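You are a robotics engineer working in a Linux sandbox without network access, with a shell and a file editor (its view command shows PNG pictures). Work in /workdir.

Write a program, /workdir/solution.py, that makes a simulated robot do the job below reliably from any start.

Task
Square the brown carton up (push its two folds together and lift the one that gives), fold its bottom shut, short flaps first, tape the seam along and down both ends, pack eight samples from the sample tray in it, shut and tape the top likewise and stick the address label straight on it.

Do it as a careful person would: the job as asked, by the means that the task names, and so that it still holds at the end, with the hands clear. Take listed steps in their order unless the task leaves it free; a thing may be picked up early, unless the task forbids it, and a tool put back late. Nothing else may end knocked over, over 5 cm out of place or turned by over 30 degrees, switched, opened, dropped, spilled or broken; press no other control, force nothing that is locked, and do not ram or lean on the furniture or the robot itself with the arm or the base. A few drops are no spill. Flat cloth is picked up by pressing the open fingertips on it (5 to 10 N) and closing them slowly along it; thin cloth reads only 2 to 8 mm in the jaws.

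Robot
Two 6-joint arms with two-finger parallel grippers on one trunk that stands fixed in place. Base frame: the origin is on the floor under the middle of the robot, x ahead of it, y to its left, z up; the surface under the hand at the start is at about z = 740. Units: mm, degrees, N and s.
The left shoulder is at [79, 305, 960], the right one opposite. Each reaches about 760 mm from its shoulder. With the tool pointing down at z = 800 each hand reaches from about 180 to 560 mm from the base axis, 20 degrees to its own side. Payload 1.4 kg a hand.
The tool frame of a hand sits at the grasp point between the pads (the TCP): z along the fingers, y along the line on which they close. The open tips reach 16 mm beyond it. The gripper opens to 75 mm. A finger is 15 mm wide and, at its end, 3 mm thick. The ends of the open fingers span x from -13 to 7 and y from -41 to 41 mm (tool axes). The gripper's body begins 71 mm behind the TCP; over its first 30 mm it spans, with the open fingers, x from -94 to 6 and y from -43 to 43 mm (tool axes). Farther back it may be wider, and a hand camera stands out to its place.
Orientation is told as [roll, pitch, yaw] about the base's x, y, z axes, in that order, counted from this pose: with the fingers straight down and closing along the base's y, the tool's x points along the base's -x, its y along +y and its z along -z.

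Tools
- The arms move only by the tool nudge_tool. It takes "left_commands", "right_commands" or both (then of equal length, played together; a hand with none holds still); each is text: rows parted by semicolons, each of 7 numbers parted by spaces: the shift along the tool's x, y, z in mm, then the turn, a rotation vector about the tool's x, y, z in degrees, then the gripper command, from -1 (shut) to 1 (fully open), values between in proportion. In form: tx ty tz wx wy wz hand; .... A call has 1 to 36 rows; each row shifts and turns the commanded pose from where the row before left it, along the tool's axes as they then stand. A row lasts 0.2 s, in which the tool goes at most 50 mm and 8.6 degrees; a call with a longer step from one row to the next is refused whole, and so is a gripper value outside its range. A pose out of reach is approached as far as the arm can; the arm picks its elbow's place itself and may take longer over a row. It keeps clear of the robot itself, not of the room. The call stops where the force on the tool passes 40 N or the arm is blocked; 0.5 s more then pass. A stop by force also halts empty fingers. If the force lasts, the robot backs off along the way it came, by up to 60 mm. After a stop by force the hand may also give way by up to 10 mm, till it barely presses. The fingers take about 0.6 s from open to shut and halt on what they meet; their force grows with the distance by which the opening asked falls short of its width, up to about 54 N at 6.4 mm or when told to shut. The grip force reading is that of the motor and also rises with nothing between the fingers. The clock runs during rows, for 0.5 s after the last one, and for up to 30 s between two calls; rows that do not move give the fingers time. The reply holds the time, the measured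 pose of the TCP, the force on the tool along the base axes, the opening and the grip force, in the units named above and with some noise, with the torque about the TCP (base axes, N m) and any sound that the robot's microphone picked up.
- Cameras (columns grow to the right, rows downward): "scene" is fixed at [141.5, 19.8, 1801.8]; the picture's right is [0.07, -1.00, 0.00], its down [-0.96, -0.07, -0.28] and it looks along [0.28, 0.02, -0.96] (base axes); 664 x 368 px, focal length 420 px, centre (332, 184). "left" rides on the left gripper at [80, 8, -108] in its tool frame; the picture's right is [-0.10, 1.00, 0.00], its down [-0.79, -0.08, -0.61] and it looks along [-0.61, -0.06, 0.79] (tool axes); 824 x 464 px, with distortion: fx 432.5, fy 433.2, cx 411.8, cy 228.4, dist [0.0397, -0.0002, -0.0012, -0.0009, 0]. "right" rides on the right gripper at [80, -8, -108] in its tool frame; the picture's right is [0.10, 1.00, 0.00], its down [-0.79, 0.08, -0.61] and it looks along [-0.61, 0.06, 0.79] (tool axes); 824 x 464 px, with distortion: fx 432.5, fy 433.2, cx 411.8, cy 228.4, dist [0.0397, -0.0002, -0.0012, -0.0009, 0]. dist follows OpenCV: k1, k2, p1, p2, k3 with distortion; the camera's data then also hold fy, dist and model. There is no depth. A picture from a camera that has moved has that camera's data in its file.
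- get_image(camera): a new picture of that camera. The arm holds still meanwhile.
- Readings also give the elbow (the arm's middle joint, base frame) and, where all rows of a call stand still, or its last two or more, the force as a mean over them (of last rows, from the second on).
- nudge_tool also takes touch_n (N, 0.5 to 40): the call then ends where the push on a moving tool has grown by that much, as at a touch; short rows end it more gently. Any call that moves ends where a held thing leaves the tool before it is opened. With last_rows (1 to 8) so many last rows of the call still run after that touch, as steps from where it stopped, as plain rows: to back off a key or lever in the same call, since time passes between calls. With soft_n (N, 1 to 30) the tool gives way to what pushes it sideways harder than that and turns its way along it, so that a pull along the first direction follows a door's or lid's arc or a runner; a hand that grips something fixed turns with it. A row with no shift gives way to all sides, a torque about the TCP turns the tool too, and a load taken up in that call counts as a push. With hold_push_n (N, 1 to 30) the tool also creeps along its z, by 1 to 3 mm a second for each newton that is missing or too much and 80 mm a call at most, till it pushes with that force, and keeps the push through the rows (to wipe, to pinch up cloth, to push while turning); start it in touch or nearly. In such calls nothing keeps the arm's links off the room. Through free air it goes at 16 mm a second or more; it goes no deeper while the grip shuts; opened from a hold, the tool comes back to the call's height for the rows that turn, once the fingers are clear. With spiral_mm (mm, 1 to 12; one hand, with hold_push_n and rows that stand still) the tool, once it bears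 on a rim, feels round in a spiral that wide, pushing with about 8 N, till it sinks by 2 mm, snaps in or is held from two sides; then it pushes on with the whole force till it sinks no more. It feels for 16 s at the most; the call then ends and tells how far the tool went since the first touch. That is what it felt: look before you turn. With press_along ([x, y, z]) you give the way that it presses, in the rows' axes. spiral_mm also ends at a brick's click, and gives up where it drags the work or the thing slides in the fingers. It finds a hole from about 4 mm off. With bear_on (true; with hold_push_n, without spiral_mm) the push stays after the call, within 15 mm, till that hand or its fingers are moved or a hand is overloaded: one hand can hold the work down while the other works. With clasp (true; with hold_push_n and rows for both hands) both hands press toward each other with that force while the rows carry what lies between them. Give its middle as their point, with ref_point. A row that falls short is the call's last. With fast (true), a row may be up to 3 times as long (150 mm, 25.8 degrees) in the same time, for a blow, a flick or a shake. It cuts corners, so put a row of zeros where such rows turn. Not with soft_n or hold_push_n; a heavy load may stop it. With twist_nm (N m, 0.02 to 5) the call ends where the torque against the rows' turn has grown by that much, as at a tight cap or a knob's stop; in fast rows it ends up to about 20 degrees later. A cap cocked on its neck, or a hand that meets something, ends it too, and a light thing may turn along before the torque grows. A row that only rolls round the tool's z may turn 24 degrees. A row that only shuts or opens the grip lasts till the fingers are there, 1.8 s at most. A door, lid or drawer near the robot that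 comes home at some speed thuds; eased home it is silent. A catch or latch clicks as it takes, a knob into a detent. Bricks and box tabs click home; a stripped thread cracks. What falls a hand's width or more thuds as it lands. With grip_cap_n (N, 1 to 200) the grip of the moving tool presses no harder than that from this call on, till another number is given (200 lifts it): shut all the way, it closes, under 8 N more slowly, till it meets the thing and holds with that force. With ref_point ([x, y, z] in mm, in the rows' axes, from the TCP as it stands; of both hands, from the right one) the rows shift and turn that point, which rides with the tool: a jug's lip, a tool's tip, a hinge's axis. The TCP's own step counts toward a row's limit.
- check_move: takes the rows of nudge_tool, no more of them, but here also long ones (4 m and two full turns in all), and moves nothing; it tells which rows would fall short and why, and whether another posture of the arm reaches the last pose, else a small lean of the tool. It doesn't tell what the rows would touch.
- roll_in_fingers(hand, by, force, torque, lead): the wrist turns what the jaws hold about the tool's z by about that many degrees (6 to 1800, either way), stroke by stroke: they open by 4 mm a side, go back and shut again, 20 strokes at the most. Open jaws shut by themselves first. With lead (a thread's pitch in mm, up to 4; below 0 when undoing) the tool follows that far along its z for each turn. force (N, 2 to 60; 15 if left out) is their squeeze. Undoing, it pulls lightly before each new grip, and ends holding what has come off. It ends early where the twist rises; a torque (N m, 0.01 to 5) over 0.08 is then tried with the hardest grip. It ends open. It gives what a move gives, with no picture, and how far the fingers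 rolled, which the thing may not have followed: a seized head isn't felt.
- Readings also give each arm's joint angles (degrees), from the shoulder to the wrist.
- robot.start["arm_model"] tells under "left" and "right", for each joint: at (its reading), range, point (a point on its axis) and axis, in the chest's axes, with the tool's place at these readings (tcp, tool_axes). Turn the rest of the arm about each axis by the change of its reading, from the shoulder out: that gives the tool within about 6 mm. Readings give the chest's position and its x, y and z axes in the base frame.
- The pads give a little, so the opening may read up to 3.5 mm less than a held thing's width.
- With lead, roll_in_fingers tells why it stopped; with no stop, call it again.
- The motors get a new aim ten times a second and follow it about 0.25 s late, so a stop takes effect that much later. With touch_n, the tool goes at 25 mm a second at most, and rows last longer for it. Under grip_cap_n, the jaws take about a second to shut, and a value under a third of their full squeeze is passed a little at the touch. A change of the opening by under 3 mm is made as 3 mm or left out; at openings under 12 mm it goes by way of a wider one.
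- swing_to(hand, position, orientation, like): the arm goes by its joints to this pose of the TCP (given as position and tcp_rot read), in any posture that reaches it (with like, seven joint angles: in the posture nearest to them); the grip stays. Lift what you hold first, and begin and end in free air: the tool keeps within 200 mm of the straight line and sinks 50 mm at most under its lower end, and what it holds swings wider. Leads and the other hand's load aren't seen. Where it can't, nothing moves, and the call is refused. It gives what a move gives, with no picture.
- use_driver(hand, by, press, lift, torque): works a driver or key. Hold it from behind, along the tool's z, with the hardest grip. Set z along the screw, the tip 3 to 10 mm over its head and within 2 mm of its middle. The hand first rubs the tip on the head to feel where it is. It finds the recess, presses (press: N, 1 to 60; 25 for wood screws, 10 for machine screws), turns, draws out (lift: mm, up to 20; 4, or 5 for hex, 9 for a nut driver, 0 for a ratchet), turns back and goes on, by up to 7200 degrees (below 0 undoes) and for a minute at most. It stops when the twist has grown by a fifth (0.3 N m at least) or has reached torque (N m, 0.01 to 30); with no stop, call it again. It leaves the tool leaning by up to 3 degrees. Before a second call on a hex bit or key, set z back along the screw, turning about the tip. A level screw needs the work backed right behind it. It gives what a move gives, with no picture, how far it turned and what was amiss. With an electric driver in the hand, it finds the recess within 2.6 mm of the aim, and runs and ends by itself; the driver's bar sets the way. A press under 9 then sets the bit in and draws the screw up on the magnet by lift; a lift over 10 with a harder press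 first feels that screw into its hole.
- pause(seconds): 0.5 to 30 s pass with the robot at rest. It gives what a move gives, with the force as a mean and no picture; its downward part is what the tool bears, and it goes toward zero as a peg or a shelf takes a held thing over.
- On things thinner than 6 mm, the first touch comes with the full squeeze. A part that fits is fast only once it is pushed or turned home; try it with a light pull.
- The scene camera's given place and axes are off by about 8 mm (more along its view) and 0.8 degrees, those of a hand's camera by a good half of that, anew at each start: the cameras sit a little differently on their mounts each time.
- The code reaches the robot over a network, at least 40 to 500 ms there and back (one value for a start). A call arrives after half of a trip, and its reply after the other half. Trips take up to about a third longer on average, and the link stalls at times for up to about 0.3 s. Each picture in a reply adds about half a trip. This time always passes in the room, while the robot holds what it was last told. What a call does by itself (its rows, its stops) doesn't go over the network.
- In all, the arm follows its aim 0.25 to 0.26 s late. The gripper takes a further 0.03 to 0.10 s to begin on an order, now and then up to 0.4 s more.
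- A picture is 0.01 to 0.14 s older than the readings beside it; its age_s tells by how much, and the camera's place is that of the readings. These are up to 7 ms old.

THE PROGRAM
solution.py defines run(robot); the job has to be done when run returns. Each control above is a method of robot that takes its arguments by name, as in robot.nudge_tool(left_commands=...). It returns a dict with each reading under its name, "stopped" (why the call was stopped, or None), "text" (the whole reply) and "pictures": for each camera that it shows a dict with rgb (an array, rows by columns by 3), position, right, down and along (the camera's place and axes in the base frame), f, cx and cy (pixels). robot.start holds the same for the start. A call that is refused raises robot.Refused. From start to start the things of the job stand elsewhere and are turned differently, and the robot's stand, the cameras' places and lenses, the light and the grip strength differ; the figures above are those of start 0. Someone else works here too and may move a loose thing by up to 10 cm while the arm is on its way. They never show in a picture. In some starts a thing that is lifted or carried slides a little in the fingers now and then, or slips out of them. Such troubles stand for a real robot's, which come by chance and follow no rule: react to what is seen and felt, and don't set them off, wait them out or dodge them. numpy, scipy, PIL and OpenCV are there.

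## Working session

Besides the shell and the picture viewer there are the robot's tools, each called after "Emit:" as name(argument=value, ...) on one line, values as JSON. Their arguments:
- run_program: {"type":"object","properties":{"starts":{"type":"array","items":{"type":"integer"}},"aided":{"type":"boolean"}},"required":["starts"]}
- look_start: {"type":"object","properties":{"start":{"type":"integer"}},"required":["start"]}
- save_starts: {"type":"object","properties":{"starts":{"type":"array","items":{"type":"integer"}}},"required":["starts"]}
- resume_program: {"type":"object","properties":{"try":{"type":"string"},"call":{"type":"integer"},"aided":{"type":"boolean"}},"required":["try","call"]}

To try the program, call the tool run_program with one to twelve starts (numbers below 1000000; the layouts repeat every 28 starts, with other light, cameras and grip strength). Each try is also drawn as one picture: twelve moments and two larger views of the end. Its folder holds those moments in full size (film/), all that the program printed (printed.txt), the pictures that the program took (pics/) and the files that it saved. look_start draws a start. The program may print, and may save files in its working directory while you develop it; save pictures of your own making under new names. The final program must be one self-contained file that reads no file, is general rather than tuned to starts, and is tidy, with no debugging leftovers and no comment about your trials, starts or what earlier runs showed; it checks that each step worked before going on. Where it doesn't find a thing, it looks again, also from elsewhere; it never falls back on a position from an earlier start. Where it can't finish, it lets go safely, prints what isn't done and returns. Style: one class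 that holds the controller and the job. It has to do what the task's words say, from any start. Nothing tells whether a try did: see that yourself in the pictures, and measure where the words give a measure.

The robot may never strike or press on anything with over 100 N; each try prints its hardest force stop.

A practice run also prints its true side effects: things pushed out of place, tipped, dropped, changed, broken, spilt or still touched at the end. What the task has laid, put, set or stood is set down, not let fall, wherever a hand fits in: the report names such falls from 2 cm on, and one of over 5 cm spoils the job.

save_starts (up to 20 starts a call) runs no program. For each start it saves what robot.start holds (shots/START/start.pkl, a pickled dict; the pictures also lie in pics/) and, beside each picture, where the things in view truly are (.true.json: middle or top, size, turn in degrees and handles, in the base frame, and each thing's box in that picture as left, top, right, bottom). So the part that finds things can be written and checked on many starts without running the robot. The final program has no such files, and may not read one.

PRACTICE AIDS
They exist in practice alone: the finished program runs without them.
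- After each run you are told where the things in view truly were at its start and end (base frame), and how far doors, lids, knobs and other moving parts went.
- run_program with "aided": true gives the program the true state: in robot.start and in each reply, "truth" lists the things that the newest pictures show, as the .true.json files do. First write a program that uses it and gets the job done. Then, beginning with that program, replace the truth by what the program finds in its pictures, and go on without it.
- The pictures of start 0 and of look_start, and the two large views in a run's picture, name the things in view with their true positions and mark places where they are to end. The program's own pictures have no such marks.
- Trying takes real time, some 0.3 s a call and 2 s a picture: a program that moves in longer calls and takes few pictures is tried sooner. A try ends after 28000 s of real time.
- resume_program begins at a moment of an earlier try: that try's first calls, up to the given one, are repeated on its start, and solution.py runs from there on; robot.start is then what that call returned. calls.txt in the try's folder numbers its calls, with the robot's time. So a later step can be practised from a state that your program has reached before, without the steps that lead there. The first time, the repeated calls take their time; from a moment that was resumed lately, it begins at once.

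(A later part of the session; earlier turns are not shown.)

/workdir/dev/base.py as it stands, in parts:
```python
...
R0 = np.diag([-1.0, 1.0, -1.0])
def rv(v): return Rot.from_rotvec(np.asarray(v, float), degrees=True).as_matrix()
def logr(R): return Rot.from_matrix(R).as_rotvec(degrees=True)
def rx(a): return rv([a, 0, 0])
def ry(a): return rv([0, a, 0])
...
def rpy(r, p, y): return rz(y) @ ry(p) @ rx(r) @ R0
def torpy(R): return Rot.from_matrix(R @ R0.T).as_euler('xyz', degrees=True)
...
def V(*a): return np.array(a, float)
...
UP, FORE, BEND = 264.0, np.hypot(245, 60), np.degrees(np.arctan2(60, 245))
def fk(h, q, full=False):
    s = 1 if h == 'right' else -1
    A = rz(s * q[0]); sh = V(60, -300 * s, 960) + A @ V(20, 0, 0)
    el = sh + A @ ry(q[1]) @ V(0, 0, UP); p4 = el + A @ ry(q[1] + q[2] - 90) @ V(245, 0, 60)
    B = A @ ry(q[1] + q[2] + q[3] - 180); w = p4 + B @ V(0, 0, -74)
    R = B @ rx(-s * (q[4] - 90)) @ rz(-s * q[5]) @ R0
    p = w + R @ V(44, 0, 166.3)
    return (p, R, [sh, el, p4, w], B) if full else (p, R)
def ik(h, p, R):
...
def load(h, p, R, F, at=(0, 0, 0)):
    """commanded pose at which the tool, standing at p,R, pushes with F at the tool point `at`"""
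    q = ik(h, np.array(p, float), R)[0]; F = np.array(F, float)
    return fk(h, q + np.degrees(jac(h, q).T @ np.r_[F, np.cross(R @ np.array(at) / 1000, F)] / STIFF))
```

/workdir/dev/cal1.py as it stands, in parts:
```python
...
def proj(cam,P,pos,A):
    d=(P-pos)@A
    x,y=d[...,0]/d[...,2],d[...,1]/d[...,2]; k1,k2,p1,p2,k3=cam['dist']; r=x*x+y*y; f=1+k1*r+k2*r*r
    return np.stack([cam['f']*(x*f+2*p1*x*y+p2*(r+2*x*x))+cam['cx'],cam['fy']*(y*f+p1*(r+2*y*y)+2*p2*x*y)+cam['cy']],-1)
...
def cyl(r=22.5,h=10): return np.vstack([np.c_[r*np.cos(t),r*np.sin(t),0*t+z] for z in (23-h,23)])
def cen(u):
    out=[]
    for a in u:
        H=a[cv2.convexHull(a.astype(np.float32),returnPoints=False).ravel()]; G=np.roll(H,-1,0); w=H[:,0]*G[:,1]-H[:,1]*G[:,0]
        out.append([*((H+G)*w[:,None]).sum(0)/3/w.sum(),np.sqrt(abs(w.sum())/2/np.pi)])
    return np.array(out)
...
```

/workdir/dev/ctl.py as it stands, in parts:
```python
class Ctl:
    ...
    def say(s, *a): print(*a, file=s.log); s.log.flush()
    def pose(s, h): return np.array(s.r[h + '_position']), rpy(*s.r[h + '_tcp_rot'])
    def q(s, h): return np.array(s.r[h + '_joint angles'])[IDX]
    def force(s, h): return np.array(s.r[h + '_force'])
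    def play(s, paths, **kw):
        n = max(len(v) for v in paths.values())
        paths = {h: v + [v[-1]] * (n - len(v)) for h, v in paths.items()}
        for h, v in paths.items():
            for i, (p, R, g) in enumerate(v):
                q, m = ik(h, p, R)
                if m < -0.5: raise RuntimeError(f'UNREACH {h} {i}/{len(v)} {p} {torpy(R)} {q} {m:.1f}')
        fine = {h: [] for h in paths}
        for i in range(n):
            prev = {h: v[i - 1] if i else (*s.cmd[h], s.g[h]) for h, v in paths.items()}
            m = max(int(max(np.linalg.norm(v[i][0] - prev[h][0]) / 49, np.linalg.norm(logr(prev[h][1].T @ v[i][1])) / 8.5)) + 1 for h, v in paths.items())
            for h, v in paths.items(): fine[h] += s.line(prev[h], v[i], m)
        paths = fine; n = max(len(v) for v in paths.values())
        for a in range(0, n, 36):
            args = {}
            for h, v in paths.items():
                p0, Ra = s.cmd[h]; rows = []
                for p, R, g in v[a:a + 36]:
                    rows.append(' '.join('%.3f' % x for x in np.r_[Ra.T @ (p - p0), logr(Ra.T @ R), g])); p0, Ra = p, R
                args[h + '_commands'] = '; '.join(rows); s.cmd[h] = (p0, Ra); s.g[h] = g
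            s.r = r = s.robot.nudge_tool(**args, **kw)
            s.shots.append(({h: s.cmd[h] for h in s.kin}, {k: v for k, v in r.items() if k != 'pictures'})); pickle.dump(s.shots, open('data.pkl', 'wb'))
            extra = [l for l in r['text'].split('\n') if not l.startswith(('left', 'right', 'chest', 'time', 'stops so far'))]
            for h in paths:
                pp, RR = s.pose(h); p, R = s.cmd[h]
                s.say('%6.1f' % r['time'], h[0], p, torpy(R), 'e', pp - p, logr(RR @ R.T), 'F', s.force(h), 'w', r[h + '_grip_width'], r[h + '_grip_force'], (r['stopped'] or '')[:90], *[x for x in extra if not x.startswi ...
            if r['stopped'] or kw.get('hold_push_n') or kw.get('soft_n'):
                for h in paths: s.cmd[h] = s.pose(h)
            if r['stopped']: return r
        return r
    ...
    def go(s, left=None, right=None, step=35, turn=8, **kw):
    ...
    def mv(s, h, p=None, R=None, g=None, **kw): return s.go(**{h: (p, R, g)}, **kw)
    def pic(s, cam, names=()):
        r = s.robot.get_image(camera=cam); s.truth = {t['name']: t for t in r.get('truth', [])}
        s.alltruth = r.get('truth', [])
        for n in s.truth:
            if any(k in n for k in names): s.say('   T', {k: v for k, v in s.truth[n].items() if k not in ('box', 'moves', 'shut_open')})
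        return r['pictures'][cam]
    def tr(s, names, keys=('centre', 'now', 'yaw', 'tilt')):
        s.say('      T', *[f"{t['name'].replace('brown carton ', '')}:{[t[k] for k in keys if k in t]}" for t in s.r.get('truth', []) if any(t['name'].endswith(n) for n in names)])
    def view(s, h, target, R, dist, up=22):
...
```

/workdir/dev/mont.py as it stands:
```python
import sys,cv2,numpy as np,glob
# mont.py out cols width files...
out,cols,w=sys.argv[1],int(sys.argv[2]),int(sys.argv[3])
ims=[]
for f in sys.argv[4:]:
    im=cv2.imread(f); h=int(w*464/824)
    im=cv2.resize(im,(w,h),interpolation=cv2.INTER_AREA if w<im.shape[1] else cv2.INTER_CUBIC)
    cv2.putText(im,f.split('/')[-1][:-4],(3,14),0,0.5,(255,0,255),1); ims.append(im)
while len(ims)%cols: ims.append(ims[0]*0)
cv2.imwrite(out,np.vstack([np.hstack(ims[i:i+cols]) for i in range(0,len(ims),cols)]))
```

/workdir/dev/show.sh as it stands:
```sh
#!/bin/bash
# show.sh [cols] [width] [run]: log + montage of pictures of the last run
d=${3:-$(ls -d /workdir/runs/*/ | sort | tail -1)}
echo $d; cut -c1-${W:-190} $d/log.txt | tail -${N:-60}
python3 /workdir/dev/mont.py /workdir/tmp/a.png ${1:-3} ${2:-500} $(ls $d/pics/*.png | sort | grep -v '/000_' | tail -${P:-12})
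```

```bash
cd /workdir; cat > dev/cal2.py <<'E'
__name__='x'
exec(open('/workdir/dev/cal1.py').read())
np.set_printoptions(precision=2)
res=pickle.load(open('/workdir/tmp/cal.pkl','rb'))
def grav(h,q):
    def U(q):
        p,R,(sh,el,p4,w),B=fk(h,q,True)
        return 9.81e-3*(1.47*(sh[2]+el[2])/2+0.98*(el[2]+p4[2])/2+0.47*w[2]+0.4*w[2]+0.7*(w+R@V(0,0,70))[2])
    return np.array([-(U(q+0.01*np.eye(6)[i])-U(q))/np.radians(0.01) for i in range(6)])
def fkv(h,q):
    s=1 if h=='right' else -1
    E=lambda a,v: Rot.from_euler(a,v[:,None],degrees=True).as_matrix()
    A=E('z',s*q[:,0]); B=A@E('y',q[:,1]+q[:,2]+q[:,3]-180); R=B@E('x',-s*(q[:,4]-90))@E('z',-s*q[:,5])@R0
    return V(60,-300*s,960)+A@V(20,0,0)+A@E('y',q[:,1])@V(0,0,UP)+A@E('y',q[:,1]+q[:,2]-90)@V(245,0,60)+B@V(0,0,-74)+R@V(44,0,166.3),R
import sys
for st in res:
  for h in ('left','right'):
    D=[d for d in res[st] if d[0]==h and len(d[6])>3]
    Q=np.array([ik(h,d[2],d[3])[0] for d in D]); G=np.array([grav(h,q) for q in Q])
    if st==2: print('ik-read',(Q-np.array([d[1] for d in D])).std(0), 'mount', np.mean([d[3].T@(d[4]['position']-d[2]) for d in D],0),np.std([d[3].T@(d[4]['position']-d[2]) for d in D],0))
    A=np.array([np.column_stack([d[4][k] for k in ('right','down','along')]) for d in D]); pos=np.array([d[4]['position'] for d in D])
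    I=[];P=[];U=[]; cam=D[0][4]
    for i,d in enumerate(D):
        c=d[5]+V(0,0,18.5); I+=[i]*len(c); P+=list(c)
        U+=list(d[6][:,:2]-cen(proj(cam,d[5][:,None]+cyl(22.3,9),pos[i],A[i]))[:,:2]+proj(cam,c,pos[i],A[i]))
    P=np.array(P);U=np.array(U); Q=np.array([d[1] for d in D]); p0,Ra=fkv(h,Q); RT=Ra.transpose(0,2,1)
    mp=np.einsum('nij,nj->ni',RT,pos-p0); mR=RT@A
    if st==2: print('mount by joints',mp.mean(0),mp.std(0),Rot.from_matrix(mR).as_rotvec(degrees=True).mean(0),Rot.from_matrix(mR).as_rotvec(degrees=True).std(0))
    terms={'sag':(4,lambda x:np.c_[0*G[:,0],x*G[:,1:5],0*G[:,0]]),'gain':(6,lambda x:x*(Q-Q.mean(0))/100),'lash':(2,lambda x:np.c_[0*G[:,:3],x*np.tanh(G[:,3:5]/0.03),0*G[:,0]]),
      'sin':(12,lambda x:0.5*(x[:6]*np.sin(np.radians(Q))+x[6:]*np.cos(np.radians(Q)))),'free':(6*len(Q),lambda x:x.reshape(-1,6)*0.05)}
    for use in ((),('sag',),('gain',),('lash',),('sag','gain','lash'),('sag','lash','sin'),('sag','lash','free')):
        def f(x,full=False):
            dq=x[:6]+0*Q;k=12
            for u in use: dq=dq+terms[u][1](x[k:k+terms[u][0]]); k+=terms[u][0]
            p,R=fkv(h,Q+dq); cp=p+np.einsum('nij,nj->ni',R,mp+x[6:9]); cR=R@rv(x[9:12])@mR
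            r=(proj(cam,np.einsum('nji,nj->ni',cR[I],P-cp[I]),0,np.eye(3))-U).ravel()
            if full: return r,p-p0
            return np.r_[r,x[:6]*0.2,x[6:9]*0.15,x[9:12],x[12:]*0.2]
        s=least_squares(f,np.zeros(12+sum(terms[u][0] for u in use)),loss='soft_l1',max_nfev=60)
        r,o=f(s.x,True)
        print(st,h[0],'+'.join(use),'mad %.2f'%np.median(abs(r)),*(['dq',s.x[:6],'cam',s.x[6:12],s.x[12:24],'dp',np.mean(o,0),np.std(o,0)] if use in((),('sag','gain','lash')) else []))
E
time python3 dev/cal2.py
```

```text
ik-read [0.04 0.04 0.06 0.04 0.05 0.06] mount [  80.85    7.9  -108.02] [0.4  0.57 0.2 ]
mount by joints [  80.76    7.97 -108.02] [0.41 0.58 0.23] [-28.52 -31.35  91.68] [0.05 0.06 0.07]
2 l  mad 1.01 dq [ 0.85 -0.29  0.68 -1.69  2.53  2.98] cam [  1.69   2.38 -16.11   0.46  -0.08  -0.32] [] dp [ 4.26  0.39 -0.62] [2.11 1.63 2.01]
2 l sag mad 0.73
2 l gain mad 0.72
2 l lash mad 1.01
2 l sag+gain+lash mad 0.69 dq [ 0.98 -3.09  3.3  -2.73  2.86  3.08] cam [ -0.14   0.83 -15.49   0.19   0.29  -0.31] [ 0.24 -0.24  0.78  3.31  0.89 -1.    0.52  1.34  2.73 -0.06  0.03  0.07] dp [ 1.27  0.48 -0.14] [2.28 1.65 2.46]
2 l sag+lash+sin mad 0.53
2 l sag+lash+free mad 0.24
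ik-read [0.03 0.05 0.08 0.08 0.04 0.05] mount [  80.02   -7.87 -107.35] [0.19 0.26 0.2 ]
mount by joints [  80.04   -7.87 -107.34] [0.3  0.29 0.24] [-30.62 -27.71  81.01] [0.05 0.07 0.05]
2 r  mad 0.72 dq [ 0.4  -0.06  1.11 -1.99  1.07 -1.09] cam [-4.79 -0.52  1.09 -0.15  0.09 -0.19] [] dp [ 1.83  1.13 -3.79] [1.24 1.22 2.28]
2 r sag mad 0.61
2 r gain mad 0.61
2 r lash mad 0.66
2 r sag+gain+lash mad 0.60 dq [ 0.33 -2.13  0.61 -1.06  1.17 -1.28] cam [-4.88 -1.64  9.07 -0.35  0.11 -0.08] [ 0.03  0.15  0.32  1.26  0.21  1.47  0.3  -0.5  -0.17 -0.21  0.27  0.19] dp [-1.6  -3.62  3.75] [1.36 1.05 2.66]
2 r sag+lash+sin mad 0.51
2 r sag+lash+free mad 0.19
25 l  mad 1.26 dq [-0.79  0.53 -0.61  1.11 -1.17  1.73] cam [-4.52 -2.66  2.1   0.14  0.28  0.28] [] dp [-0.86  0.9  -0.74] [1.09 1.14 1.45]
25 l sag mad 0.90
25 l gain mad 0.79
25 l lash mad 0.87
25 l sag+gain+lash mad 0.68 dq [-0.81 -0.29 -1.35  1.91 -1.04  1.21] cam [-2.83 -1.33  7.08  0.37 -0.06 -0.13] [ 0.18 -0.09  0.42  2.42 -0.77 -2.66  0.4   0.26  1.19 -0.23  0.16  0.03] dp [0.39 1.07 1.84] [1.5  1.24 1.83]
25 l sag+lash+sin mad 0.50
25 l sag+lash+free mad 0.27
25 r  mad 0.85 dq [-1.69  0.72  0.    1.29 -3.44 -1.69] cam [ 1.59 -2.87  4.41  0.37 -0.3   0.05] [] dp [ 1.05 -6.03 -6.42] [1.79 2.04 5.11]
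25 r sag mad 0.79
25 r gain mad 0.86
25 r lash mad 0.77
25 r sag+gain+lash mad 0.67 dq [-1.56  1.06  3.31 -0.75 -3.39 -1.7 ] cam [ 1.01 -3.91  2.02  0.42 -0.22  0.11] [-0.   -0.54  1.55 -1.94 -0.35 -0.83 -0.4   1.9  -0.17 -0.63  0.1   0.2 ] dp [ 1.11 -4.77 -8.91] [1.81 2.29 4.66]
25 r sag+lash+sin mad 0.61
25 r sag+lash+free mad 0.18
22 l  mad 1.16 dq [-0.72  0.34 -0.35  0.84 -0.79  1.5 ] cam [ 2.29  1.89 -2.26 -0.51 -0.24  0.25] [] dp [-1.37  1.17 -0.31] [1.16 1.   1.23]
22 l sag mad 1.08
22 l gain mad 0.80
22 l lash mad 0.94
22 l sag+gain+lash mad 0.71 dq [-0.66 -2.93 -0.8   1.4  -0.74  1.43] cam [ 3.31  2.3   0.38 -0.44 -0.36  0.18] [ 0.58 -0.07  0.19  1.6  -1.36 -6.86  1.07  0.26  0.35 -0.32  0.09  0.02] dp [0.01 0.95 1.11] [1.92 1.45 1.66]
22 l sag+lash+sin mad 0.57
22 l sag+lash+free mad 0.22
22 r  mad 1.34 dq [-1.98  0.89  0.53  4.   -0.03 -3.29] cam [-11.3   -4.59  -0.11  -0.35   0.9    0.16] [] dp [ -4.58 -19.32 -12.23] [4.75 3.94 5.59]
22 r sag mad 0.89
22 r gain mad 0.90
22 r lash mad 1.02
22 r sag+gain+lash mad 0.82 dq [-1.25  3.62 -2.79  5.58  1.35 -3.24] cam [-3.42 -4.3   4.92 -0.34 -0.34  0.14] [-0.08 -0.04  0.65 -4.33 -0.8  -0.81  0.01  0.3  -2.98 -0.66  0.07  0.13] dp [ -0.01 -13.19 -10.27] [3.46 2.9  5.37]
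22 r sag+lash+sin mad 0.77
22 r sag+lash+free mad 0.35
real	0m7.033s
user	0m11.344s
sys	0m0.072s
```

```bash
cd /workdir
python3 - <<'E'
s=open('dev/ctl.py').read()
s="OFF = {'left': V(-0.79,0.53,-0.61,1.11,-1.17,1.73), 'right': V(-1.69,0.72,0,1.29,-3.44,-1.69)}\ndef shift(h, p, R, sign): return fk(h, ik(h, p, R)[0] + sign * OFF[h])\n"+s
s=s.replace("def pose(s, h): return np.array(s.r[h + '_position']), rpy(*s.r[h + '_tcp_rot'])","def pose(s, h): return shift(h, np.array(s.r[h + '_position']), rpy(*s.r[h + '_tcp_rot']), 1)")
s=s.replace("""                p0, Ra = s.cmd[h]; rows = []
                for p, R, g in v[a:a + 36]:
""","""                p0, Ra = shift(h, *s.cmd[h], -1); rows = []
                for p, R, g in v[a:a + 36]:
                    s.cmd[h] = (p, R); p, R = shift(h, p, R, -1)
""").replace("s.cmd[h] = (p0, Ra); s.g[h] = g","s.g[h] = g").replace("/ 49,","/ 47,").replace("/ 8.5)","/ 8.2)")
s=s.replace("s.say('%6.1f' % r['time'], h[0], p, torpy(R), 'e', pp - p, logr(RR @ R.T), 'F', s.force(h), 'w', r[h + '_grip_width'], r[h + '_grip_force'],","s.say('%.0f' % r['time'], h[0], I(pp), I(torpy(RR)), 'e', I(pp - p), I(logr(RR @ R.T)), 'F', I(s.force(h)), 'w%.0f' % r[h + '_grip_width'],")
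s=s.replace("{[t[k] for k in keys if k in t]}","{' '.join(I(t[k]) if k != 'now' else str(t[k]) for k in keys if k in t)}")
s="def I(v): return ','.join('%d' % round(x) for x in np.ravel(v))\n"+s
open('dev/ctl.py','w').write(s)
E
cat > dev/e3.py <<'E'
def run(robot):
    c = Ctl(robot)
    tip = V(-2, 0, 16); RS = {}; dz = {'l': 0, 'r': 0}
    def L(y, z, F=0, x=400): return load('left', V(x, y, z + dz['l']) - RS['l'] @ tip, RS['l'], V(0, -F, 0), tip) + (-1,)
    def Rr(y, z, F=0, x=400): return load('right', V(x, y, z + dz['r']) - RS['r'] @ tip, RS['r'], V(0, F, 0), tip) + (-1,)
    def ang(): return max([2] + [t['now'] for t in c.r['truth'] if t['name'].endswith('left wall')])
    RS['l'], RS['r'] = rx(-8), rx(8); RS = {k: v @ R0 for k, v in RS.items()}
    c.go(left=L(125, 860), right=Rr(-277, 860))
    c.go(left=L(125, 752), right=Rr(-277, 752)); c.pic('scene')
    for h in ('left', 'right'):
        c.mv(h, c.cmd[h][0] - V(0, 0, 24), touch_n=3, step=1.5); p, R = c.pose(h); dz[h[0]] = (p + R @ tip)[2] - 740
    c.say(dz)
    for zl, zr in ((741, 755), (765, 742)):
        c.say('TRIAL', zl, zr)
        c.go(left=L(115, 740.5), right=Rr(-267, 741), step=5)
        c.go(left=L(115, 740.5, 10), right=Rr(-267, 741, 10), step=10)
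        for F in (20, 30, 36, 41):
            c.go(left=L(115, zl, F), right=Rr(-267, zr, F), step=7); c.tr(['left wall', 'carton', 'back wall'])
            if ang() > 6 or c.r['stopped']: break
        if ang() > 6: break
        c.go(left=L(115, 741, 8), right=Rr(-267, 743, 8), step=10)
    c.pic('right'); c.pic('left'); c.pic('scene')
    if ang() > 6:
        for a in (70, 90):
            t = np.radians(a)
            c.go(left=L(115, 742, 2), right=Rr(-267 + 150 * (1 - np.cos(t)), 735 + 150 * np.sin(t), 2), step=8); c.tr(['left wall', 'carton', 'back wall'])
        c.mv('right', c.cmd['right'][0] + V(0, -100, 30))
        c.pic('scene', ['left wall'])
        return
    c.go(left=[L(125, 745), L(125, 900)], right=[Rr(-275, 746), Rr(-275, 860)])
    c.pic('scene', ['left bottom flap'])
    piv = np.array(c.truth['brown carton left bottom flap']['pivot'])
    R = ry(-20) @ rpy(0, 0, -90)
    def P(r, a): return (piv + V(-r * np.cos(np.radians(a)), -40, r * np.sin(np.radians(a))) - R @ tip, R, -1)
    c.go(left=[P(150, 50), P(90, 5), P(90, -3)], right=([300, -300, 900], rpy(0, -10, 0)))
    c.pic('left')
    c.go(left=[P(70, -3), P(68, 10), P(66, 20), P(65, 30)], step=6); c.tr(['left bottom flap', 'carton'])
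    c.pic('left')
    c.go(left=[P(100, 25)], step=10); c.tr(['left bottom flap', 'carton'])
E
cat dev/base.py dev/ctl.py dev/e3.py > solution.py
```

```text
(no output)
```

Emit:
run_program(starts=[25], aided=true)

```text
start 25: the program ran to its end; ended at 39 s after 24 calls; force stops 0; side effects: none; picture: runs/012_start25/film.png
truly, at the start (base frame, mm): brown carton middle [400.0, -1.0, 742.0], turned -90.0 degrees; sample middle [501.0, 221.0, 768.0], turned 72.0 degrees; brown carton inside top [350.0, -1.0, 818.0], turned -90.0 degrees; sample middle [457.0, 327.0, 768.0], turned 68.0 degrees; sample middle [383.0, 354.0, 768.0], turned 82.0 degrees; sample middle [575.0, 195.0, 768.0], turned 58.0 degrees; sample middle [355.0, 275.0, 768.0], turned 75.0 degrees; sample middle [428.0, 248.0, 768.0], turned 61.0 degrees; sample middle [530.0, 300.0, 768.0], turned 79.0 degrees; sample middle [603.0, 274.0, 768.0], turned 65.0 degrees; address label middle [435.0, -514.0, 820.0], turned -90.0 degrees; brown carton front bottom flap middle [306.0, -1.0, 742.0], turned to 0.0 degrees (shut 90.0, open 0.0); brown carton left bottom flap middle [310.0, 34.0, 748.0], turned to 0.0 degrees (shut 90.0, open 0.0); brown carton back bottom flap middle [306.0, -151.0, 751.0], turned to 0.0 degrees (shut 90.0, open 0.0); brown carton left wall middle [400.0, 34.0, 748.0], turned to 2.0 degrees (shut 90.0, open 0.0); sample tray middle [479.0, 274.0, 746.0], turned 70.0 degrees
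truly, at the end (base frame, mm): brown carton middle [404.0, -72.0, 742.0], turned -90.0 degrees; sample middle [501.0, 221.0, 768.0], turned 72.0 degrees; brown carton inside top [354.0, -72.0, 819.0], turned -90.0 degrees; sample middle [457.0, 327.0, 768.0], turned 68.0 degrees; sample middle [383.0, 354.0, 768.0], turned 82.0 degrees; sample middle [575.0, 195.0, 768.0], turned 58.0 degrees; sample middle [355.0, 275.0, 768.0], turned 75.0 degrees; sample middle [530.0, 300.0, 768.0], turned 79.0 degrees; sample middle [603.0, 274.0, 768.0], turned 65.0 degrees; address label middle [439.0, -551.0, 820.0], turned -90.0 degrees; brown carton left wall middle [404.0, -37.0, 748.0], turned to 2.0 degrees (shut 90.0, open 0.0); brown carton left bottom flap middle [314.0, -36.0, 748.0], turned to 0.3 degrees (shut 90.0, open 0.0); brown carton left top flap middle [494.0, -38.0, 748.0], turned to 0.3 degrees (shut 90.0, open 0.0); brown carton back wall middle [402.0, -222.0, 751.0], turned to 178.0 degrees (shut 90.0, open 0.0); sample tray middle [479.0, 274.0, 746.0], turned 70.0 degrees; brown carton front bottom flap middle [310.0, -71.0, 742.0], turned to -0.0 degrees (shut 90.0, open 0.0)
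truly, parts that move: brown carton front bottom flap turns from 90 (shut) to 0 (open) degrees: 0 at the start, 0 to 0 on the way, -0 at the end; brown carton left bottom flap turns from 90 (shut) to 0 (open) degrees: 0 at the start, 0 to 0.3 on the way, 0.3 at the end; brown carton back bottom flap turns from 90 (shut) to 0 (open) degrees: 0 at the start, 0 to 0.1 on the way, 0.1 at the end; brown carton left wall turns from 90 (shut) to 0 (open) degrees: 2 at the start, 2 to 12.6 on the way, 2 at the end; brown carton back wall turns from 90 (shut) to 0 (open) degrees: 178 at the start, 167.4 to 178 on the way, 178 at the end; brown carton left top flap turns from 90 (shut) to 0 (open) degrees: 0 at the start, 0 to 0.3 on the way, 0.3 at the end; brown carton back top flap turns from 90 (shut) to 0 (open) degrees: 0.1 at the start, -0 to 0.1 on the way, -0 at the end
```

```bash
cd /workdir; N=70 dev/show.sh 3 500
```

```text
/workdir/runs/012_start25/
2 l 397,128,876 -8,0,0 e -1,1,0 0,0,0 F -4,2,0 w0 
2 r 396,-279,877 8,0,0 e -2,0,1 0,0,0 F -2,0,0 w0 
4 l 398,128,769 -8,0,0 e 0,0,1 0,0,0 F -1,-1,1 w0 
4 r 399,-280,770 8,0,0 e 1,-1,2 0,0,0 F -1,0,2 w0 
7 l 399,128,756 -8,0,0 e 1,0,12 0,0,0 F -1,-1,1 w0 stopped in row 12 (left hand): the force on the tool changed by as much as was asked; the 
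11 r 398,-279,752 8,0,0 e 0,0,8 0,0,0 F 2,-1,2 w0 stopped in row 15 (right hand): the force on the tool changed by as much as was asked; the
{'l': np.float64(0.08196847020474252), 'r': np.float64(-3.7737359491073903)}
TRIAL 741 755
12 l 398,117,757 -8,0,0 e 0,0,1 0,0,0 F -2,1,1 w0 
12 r 397,-271,752 8,0,0 e -1,-2,-1 0,0,0 F -1,0,0 w0 
14 l 400,109,759 -10,0,0 e -5,23,-5 7,0,-1 F -2,8,0 w0 
14 r 398,-262,754 10,0,0 e 0,-22,-5 -6,0,1 F 0,-8,-1 w0 
16 l 400,106,759 -11,0,0 e -10,51,-17 15,1,-1 F 0,15,0 w0 
16 r 399,-260,767 11,0,0 e 2,-47,-15 -14,-1,3 F 1,-16,-2 w0 
      T brown carton:400,-1,745 -90 2 left wall:400,35,751 2.0 back wall:400,-150,760 178.0
18 l 401,103,760 -11,-1,-1 e -11,76,-32 22,0,0 F -3,27,-2 w0 
18 r 399,-257,769 11,0,0 e 4,-70,-26 -21,-3,4 F 1,-26,1 w0 
      T brown carton:401,-1,746 -90 2 left wall:401,35,751 2.0 back wall:401,-150,762 178.0
19 l 399,112,759 -9,0,-2 e -14,100,-44 30,0,-1 F 1,-1,0 w0 stopped in row 3 (right hand): the arm was blocked (hand on something outside); the comman
19 r 398,-264,767 9,0,2 e 3,-91,-36 -29,-4,6 F 1,0,0 w0 stopped in row 3 (right hand): the arm was blocked (hand on something outside); the comman
      T brown carton:401,0,742 -90 0 left wall:401,35,748 2.0 back wall:400,-150,751 178.0
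20 l 405,85,764 -17,-1,1 e 1,-7,2 -2,0,1 F 2,0,0 w0 
20 r 400,-238,762 17,0,-2 e 2,8,3 3,0,-1 F 0,0,2 w0 
TRIAL 765 742
22 l 400,106,758 -11,0,1 e 2,-11,2 -3,0,1 F 1,0,0 w0 
22 r 399,-247,760 15,0,-2 e 1,23,7 7,0,-2 F -1,2,7 w0 
24 l 405,83,764 -17,-1,1 e 0,-2,0 -1,0,1 F -2,3,0 w0 
24 r 399,-238,761 17,1,-2 e 1,2,2 1,0,-1 F -1,-4,5 w0 
26 l 403,75,792 -20,0,1 e -6,19,-8 5,1,0 F -1,9,-1 w0 
26 r 398,-206,772 27,2,-3 e 1,7,3 3,0,-1 F -2,0,0 w0 
      T brown carton:400,-36,763 -91 6 back wall:398,-186,757 178.0 left wall:400,-1,773 2.0
28 l 400,71,795 -22,1,1 e -12,44,-20 12,2,1 F -5,19,0 w0 
28 r 398,-180,786 35,3,-3 e 2,7,4 3,0,-1 F -1,-1,1 w0 
      T brown carton:397,-37,765 -90 6 back wall:397,-187,758 178.0 left wall:397,-3,775 2.0
29 l 402,49,805 -28,1,1 e -10,37,-22 10,2,1 F -1,15,0 w0 
29 r 396,-167,795 40,4,-4 e 1,6,4 2,0,-1 F 2,-1,-1 w0 
      T brown carton:399,-60,772 -90 8 back wall:399,-210,761 178.0 left wall:400,-26,783 2.0
30 l 404,33,816 -34,1,1 e -7,33,-21 9,2,2 F -4,17,1 w0 
30 r 397,-156,804 44,5,-4 e 3,5,4 2,0,-1 F 2,-2,0 w0 
      T brown carton:402,-75,772 -90 14 back wall:402,-226,772 167.5 left wall:402,-44,801 12.5
35 l 401,100,763 -13,0,1 e 2,-11,4 -4,0,1 F 0,0,1 w0 
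35 r 402,-162,893 13,0,-1 e 3,3,4 3,0,-1 F 0,0,-2 w0 
      T brown carton:404,-72,742 -90 0 left wall:404,-37,748 2.0 back wall:402,-222,751 178.0
37 l 401,100,763 -13,0,1 e 2,-11,3 -4,0,1 F 0,0,1 w0 
37 r 403,-112,907 13,-1,-1 e 4,1,9 3,0,-1 F -2,-2,-1 w0 
      T brown carton:404,-72,742 -90 0 left wall:404,-37,748 2.0 back wall:402,-222,751 178.0
39 r 402,-212,931 12,0,-2 e 3,1,3 3,0,-2 F 1,0,-1 w0 
   T {'name': 'brown carton left wall', 'centre': [404.0, -37.0, 748.0], 'axis': [-1.0, 0.01, 0.0], 'pivot': [403.0, -112.0, 749.0], 'now': 2.0}
```

```bash
cd /workdir
cd runs/012_start25; ls pics/*.png; python3 /workdir/dev/mont.py /workdir/tmp/a.png 2 700 $(ls pics/*.png | sort | tail -n +5 | head -3) film/$(ls film | sed -n 10p)
```

```text
pics/000_left.png
pics/000_right.png
pics/000_scene.png
pics/003_scene.png
pics/022_right.png
pics/023_left.png
pics/024_scene.png
pics/029_scene.png
```

View /workdir/tmp/a.png

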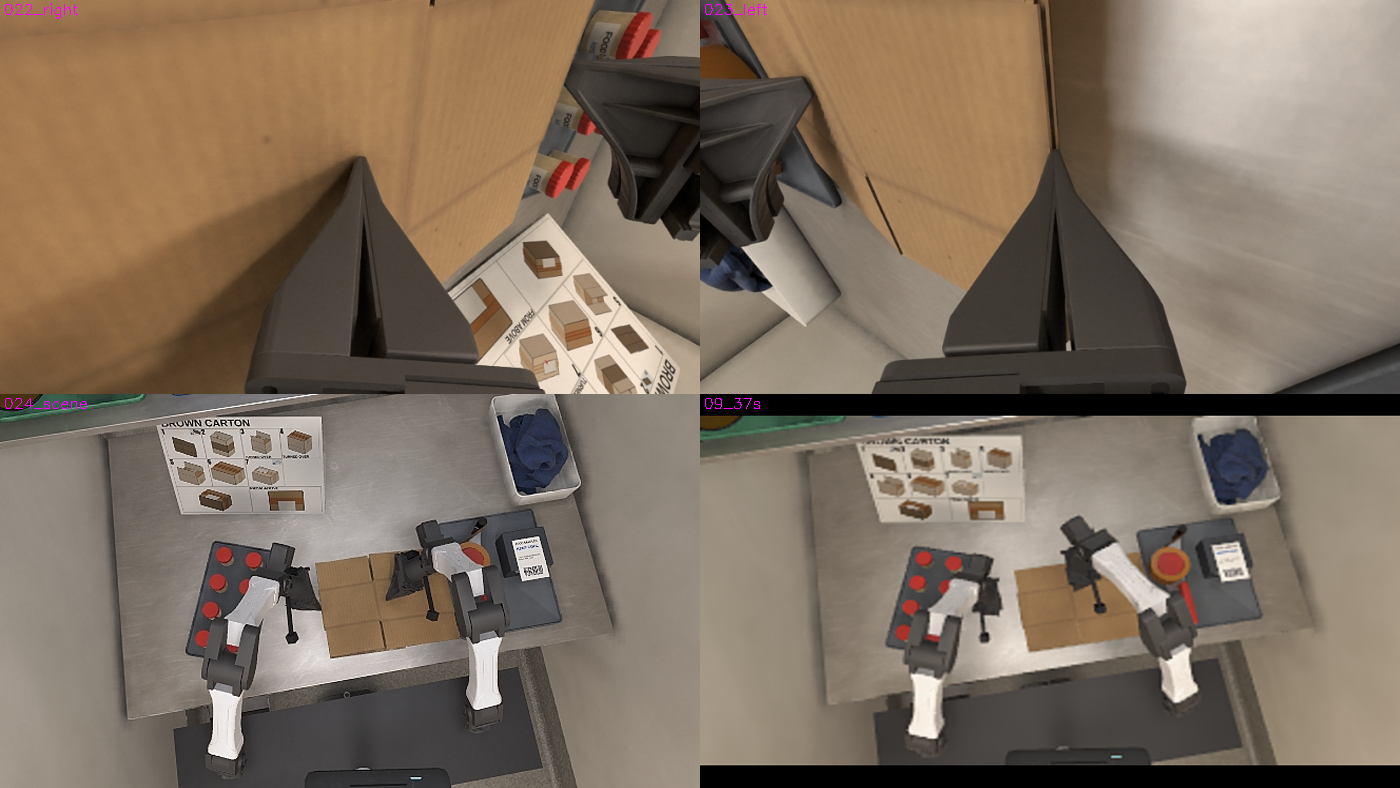

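```bash
cd /workdir; cat > dev/e3.py <<'E'
def run(robot):
    c = Ctl(robot)
    tip = V(-2, 0, 16); dz = {'left': 0, 'right': -3.7}
    def H(h, y, z, a, F=0, x=400):
        s = -1 if h == 'left' else 1
        R = rx(s * a) @ R0; t = V(-2, 4 * s, 12 if h == 'left' else 9)
        return load(h, V(x, y, z + dz[h]) - R @ t, R, V(0, s * F, 0), t) + (-1,)
    def L(*a): return H('left', *a)
    def Rr(*a): return H('right', *a)
    def ang(): return max([2] + [t['now'] for t in c.r['truth'] if t['name'].endswith('left wall')])
    c.go(left=L(122, 860, 8), right=Rr(-273, 860, 8))
    c.go(left=L(122, 744, 8), right=Rr(-273, 748, 8)); c.pic('scene')
    c.go(left=L(111, 744, 8), right=Rr(-263, 748, 8), step=5)
    c.go(left=L(111, 742, 8, 10), right=Rr(-263, 746, 8, 10), step=10)
    F = 27
    for al, ar in ((8, 8), (20, 8), (32, 8), (32, 20), (32, 32), (32, 10), (32, -10), (32, -25), (15, -25), (-5, -25), (-25, -25), (-25, 0), (-25, 30), (0, 30), (30, 30), (0, 0)):
        c.go(left=L(114, 748, al, F), right=Rr(-266, 760, ar, F), step=7, turn=3); c.say(al, ar); c.tr(['left wall', 'back wall'])
        if ang() > 6 or c.r['stopped'] or abs(c.force('left')[1]) < 8 or abs(c.force('right')[1]) < 8: break
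    c.pic('right'); c.pic('left'); c.pic('scene')
E
cat dev/base.py dev/ctl.py dev/e3.py > solution.py
```

```text
(no output)
```

Emit:
run_program(starts=[25], aided=true)

```text
start 25: the program ran to its end; ended at 41 s after 24 calls; force stops 0; side effects: fs carton back is still touched; fs carton left is still touched; picture: runs/013_start25/film.png
truly, at the start (base frame, mm): brown carton middle [400.0, -1.0, 742.0], turned -90.0 degrees; sample middle [501.0, 221.0, 768.0], turned 72.0 degrees; brown carton inside top [350.0, -1.0, 818.0], turned -90.0 degrees; sample middle [457.0, 327.0, 768.0], turned 68.0 degrees; sample middle [383.0, 354.0, 768.0], turned 82.0 degrees; sample middle [575.0, 195.0, 768.0], turned 58.0 degrees; sample middle [355.0, 275.0, 768.0], turned 75.0 degrees; sample middle [428.0, 248.0, 768.0], turned 61.0 degrees; sample middle [530.0, 300.0, 768.0], turned 79.0 degrees; sample middle [603.0, 274.0, 768.0], turned 65.0 degrees; address label middle [435.0, -514.0, 820.0], turned -90.0 degrees; brown carton front bottom flap middle [306.0, -1.0, 742.0], turned to 0.0 degrees (shut 90.0, open 0.0); brown carton left bottom flap middle [310.0, 34.0, 748.0], turned to 0.0 degrees (shut 90.0, open 0.0); brown carton back bottom flap middle [306.0, -151.0, 751.0], turned to 0.0 degrees (shut 90.0, open 0.0); brown carton left wall middle [400.0, 34.0, 748.0], turned to 2.0 degrees (shut 90.0, open 0.0); sample tray middle [479.0, 274.0, 746.0], turned 70.0 degrees
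truly, at the end (base frame, mm): brown carton middle [401.0, 1.0, 747.0], turned -90.0 degrees; sample middle [501.0, 221.0, 768.0], turned 72.0 degrees; brown carton inside top [351.0, 2.0, 824.0], turned -90.0 degrees; sample middle [457.0, 327.0, 768.0], turned 68.0 degrees; sample middle [383.0, 354.0, 768.0], turned 82.0 degrees; sample middle [575.0, 195.0, 768.0], turned 58.0 degrees; sample middle [355.0, 275.0, 768.0], turned 75.0 degrees; sample middle [428.0, 248.0, 768.0], turned 61.0 degrees; sample middle [530.0, 300.0, 768.0], turned 79.0 degrees; sample middle [603.0, 274.0, 768.0], turned 65.0 degrees; address label middle [435.0, -514.0, 820.0], turned -90.0 degrees; brown carton left wall middle [400.0, 36.0, 753.0], turned to 2.0 degrees (shut 90.0, open 0.0); brown carton right wall middle [402.0, -184.0, 754.0], turned to 2.0 degrees (shut 90.0, open 0.0); red tape gun middle [426.0, -368.0, 774.0], turned 0.0 degrees; brown carton back wall middle [401.0, -149.0, 760.0], turned to 178.0 degrees (shut 90.0, open 0.0); brown carton left top flap middle [490.0, 37.0, 753.0], turned to 0.0 degrees (shut 90.0, open 0.0)
truly, parts that move: brown carton front bottom flap turns from 90 (shut) to 0 (open) degrees: 0 at the start, 0 to 0 on the way, 0 at the end; brown carton left bottom flap turns from 90 (shut) to 0 (open) degrees: 0 at the start, 0 to 0 on the way, -0 at the end; brown carton back bottom flap turns from 90 (shut) to 0 (open) degrees: 0 at the start, 0 to 0 on the way, 0 at the end; brown carton left wall turns from 90 (shut) to 0 (open) degrees: 2 at the start, 2 to 2 on the way, 2 at the end; brown carton back wall turns from 90 (shut) to 0 (open) degrees: 178 at the start, 178 to 178 on the way, 178 at the end; brown carton left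 top flap turns from 90 (shut) to 0 (open) degrees: 0 at the start, 0 to 0 on the way, 0 at the end; brown carton right wall turns from 90 (shut) to 0 (open) degrees: 2 at the start, 2 to 2 on the way, 2 at the end
```

```bash
cd /workdir; N=70 dev/show.sh 2 600
```

```text
/workdir/runs/013_start25/
4 l 399,129,758 -8,0,0 e 1,1,2 0,0,0 F 0,-1,1 w0 
4 r 398,-278,753 7,0,0 e 0,0,1 -1,0,0 F -3,0,0 w0 
6 l 398,118,756 -8,0,0 e 0,1,1 0,0,0 F -2,0,1 w0 
6 r 397,-269,753 8,0,0 e -1,-1,0 0,0,0 F -1,-1,1 w0 
7 l 399,109,757 -10,0,0 e -6,24,-4 7,1,-1 F -2,9,2 w0 
7 r 397,-262,753 10,0,0 e -1,-21,-3 -6,0,1 F 1,-8,3 w0 
9 l 400,105,760 -12,-1,0 e -12,65,-28 19,0,-1 F 1,21,-3 w0 
9 r 398,-258,765 12,0,0 e 2,-60,-21 -18,-2,3 F 1,-21,-2 w0 
8 8
      T left wall:400,35,752 2.0 back wall:400,-150,760 178.0
11 l 398,108,761 -23,0,0 e -7,53,-33 18,0,1 F 3,20,-2 w0 
11 r 398,-259,765 12,0,0 e 2,-60,-21 -18,-2,4 F 0,-21,-1 w0 
20 8
      T left wall:398,35,754 2.0 back wall:399,-150,760 178.0
12 l 398,112,763 -35,0,0 e -1,40,-32 15,-1,1 F -1,20,0 w0 
12 r 398,-258,766 12,0,0 e 2,-59,-21 -18,-2,4 F 0,-21,0 w0 
32 8
      T left wall:399,35,757 2.0 back wall:400,-150,761 178.0
14 l 398,113,762 -35,0,0 e -1,40,-32 15,-1,1 F 0,21,0 w0 
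14 r 395,-261,768 23,0,0 e 3,-53,-28 -17,-3,4 F 0,-20,1 w0 
32 20
      T left wall:399,35,757 2.0 back wall:399,-150,763 178.0
15 l 398,115,761 -34,0,-1 e -1,42,-34 16,-1,1 F 2,24,0 w0 
15 r 395,-260,771 36,0,0 e 3,-41,-29 -15,-5,4 F -2,-19,8 w0 
32 32
      T left wall:399,39,757 2.0 back wall:399,-146,767 178.0
18 l 397,115,761 -34,0,-1 e -1,43,-34 16,-1,1 F 0,23,0 w0 
18 r 400,-256,766 15,-1,1 e 4,-55,-22 -16,-3,4 F 3,-22,-1 w0 
32 10
      T left wall:400,39,755 2.0 back wall:401,-146,761 178.0
20 l 397,115,761 -34,0,-1 e -2,43,-34 16,-1,1 F 0,23,0 w0 
20 r 403,-253,765 -5,-1,1 e -3,-63,-4 -17,0,4 F -1,-23,2 w0 
32 -10
      T left wall:400,39,755 2.0 back wall:403,-146,760 178.0
22 l 397,115,761 -34,0,-1 e -2,43,-34 16,-1,1 F 0,22,0 w0 
22 r 402,-251,763 -20,-1,1 e -9,-63,10 -16,2,5 F -1,-25,2 w0 
32 -25
      T left wall:399,38,754 2.0 back wall:402,-146,759 178.0
23 l 399,110,761 -19,0,-1 e -9,61,-31 18,0,0 F -2,24,-2 w0 
23 r 401,-252,763 -20,-1,1 e -10,-63,10 -16,2,5 F 0,-24,2 w0 
15 -25
      T left wall:400,38,753 2.0 back wall:401,-147,758 178.0
25 l 400,104,762 1,0,0 e -17,79,-14 21,2,-2 F -2,26,-1 w0 
25 r 401,-253,763 -21,0,1 e -10,-64,11 -17,2,5 F 1,-24,0 w0 
-5 -25
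      T left wall:401,37,754 2.0 back wall:401,-148,759 178.0
27 l 398,100,759 22,0,0 e -19,82,9 20,4,-5 F -4,28,0 w0 
27 r 400,-253,763 -21,0,1 e -11,-64,10 -17,2,5 F -2,-25,1 w0 
-25 -25
      T left wall:400,37,752 2.0 back wall:401,-148,758 178.0
30 l 398,98,759 22,0,0 e -18,80,10 20,4,-5 F -2,25,0 w0 
30 r 397,-257,766 3,0,0 e -3,-63,-13 -18,0,3 F 0,-22,0 w0 
-25 0
      T left wall:399,35,753 2.0 back wall:399,-150,760 178.0
32 l 398,99,759 22,0,0 e -19,81,10 20,4,-5 F -2,24,-2 w0 
32 r 397,-262,769 34,0,1 e 6,-45,-30 -15,-5,5 F -2,-18,4 w0 
-25 30
      T left wall:399,37,754 2.0 back wall:400,-148,764 178.0
35 l 398,104,760 -3,0,0 e -17,74,-21 21,2,-1 F 3,20,-2 w0 
35 r 397,-262,769 34,0,1 e 6,-45,-30 -15,-5,5 F -2,-20,5 w0 
0 30
      T left wall:399,37,753 2.0 back wall:400,-148,764 178.0
38 l 397,114,760 -32,0,0 e -3,44,-35 17,-1,1 F 1,21,0 w0 
38 r 397,-260,769 34,0,1 e 6,-44,-30 -15,-5,5 F 2,-21,4 w0 
30 30
      T left wall:399,38,754 2.0 back wall:400,-147,764 178.0
40 l 399,104,762 -4,0,-1 e -16,74,-20 20,1,-2 F -1,24,-1 w0 
40 r 401,-256,765 5,-1,1 e 1,-62,-14 -17,-2,4 F 3,-24,0 w0 
0 0
      T left wall:401,36,753 2.0 back wall:402,-149,760 178.0
```

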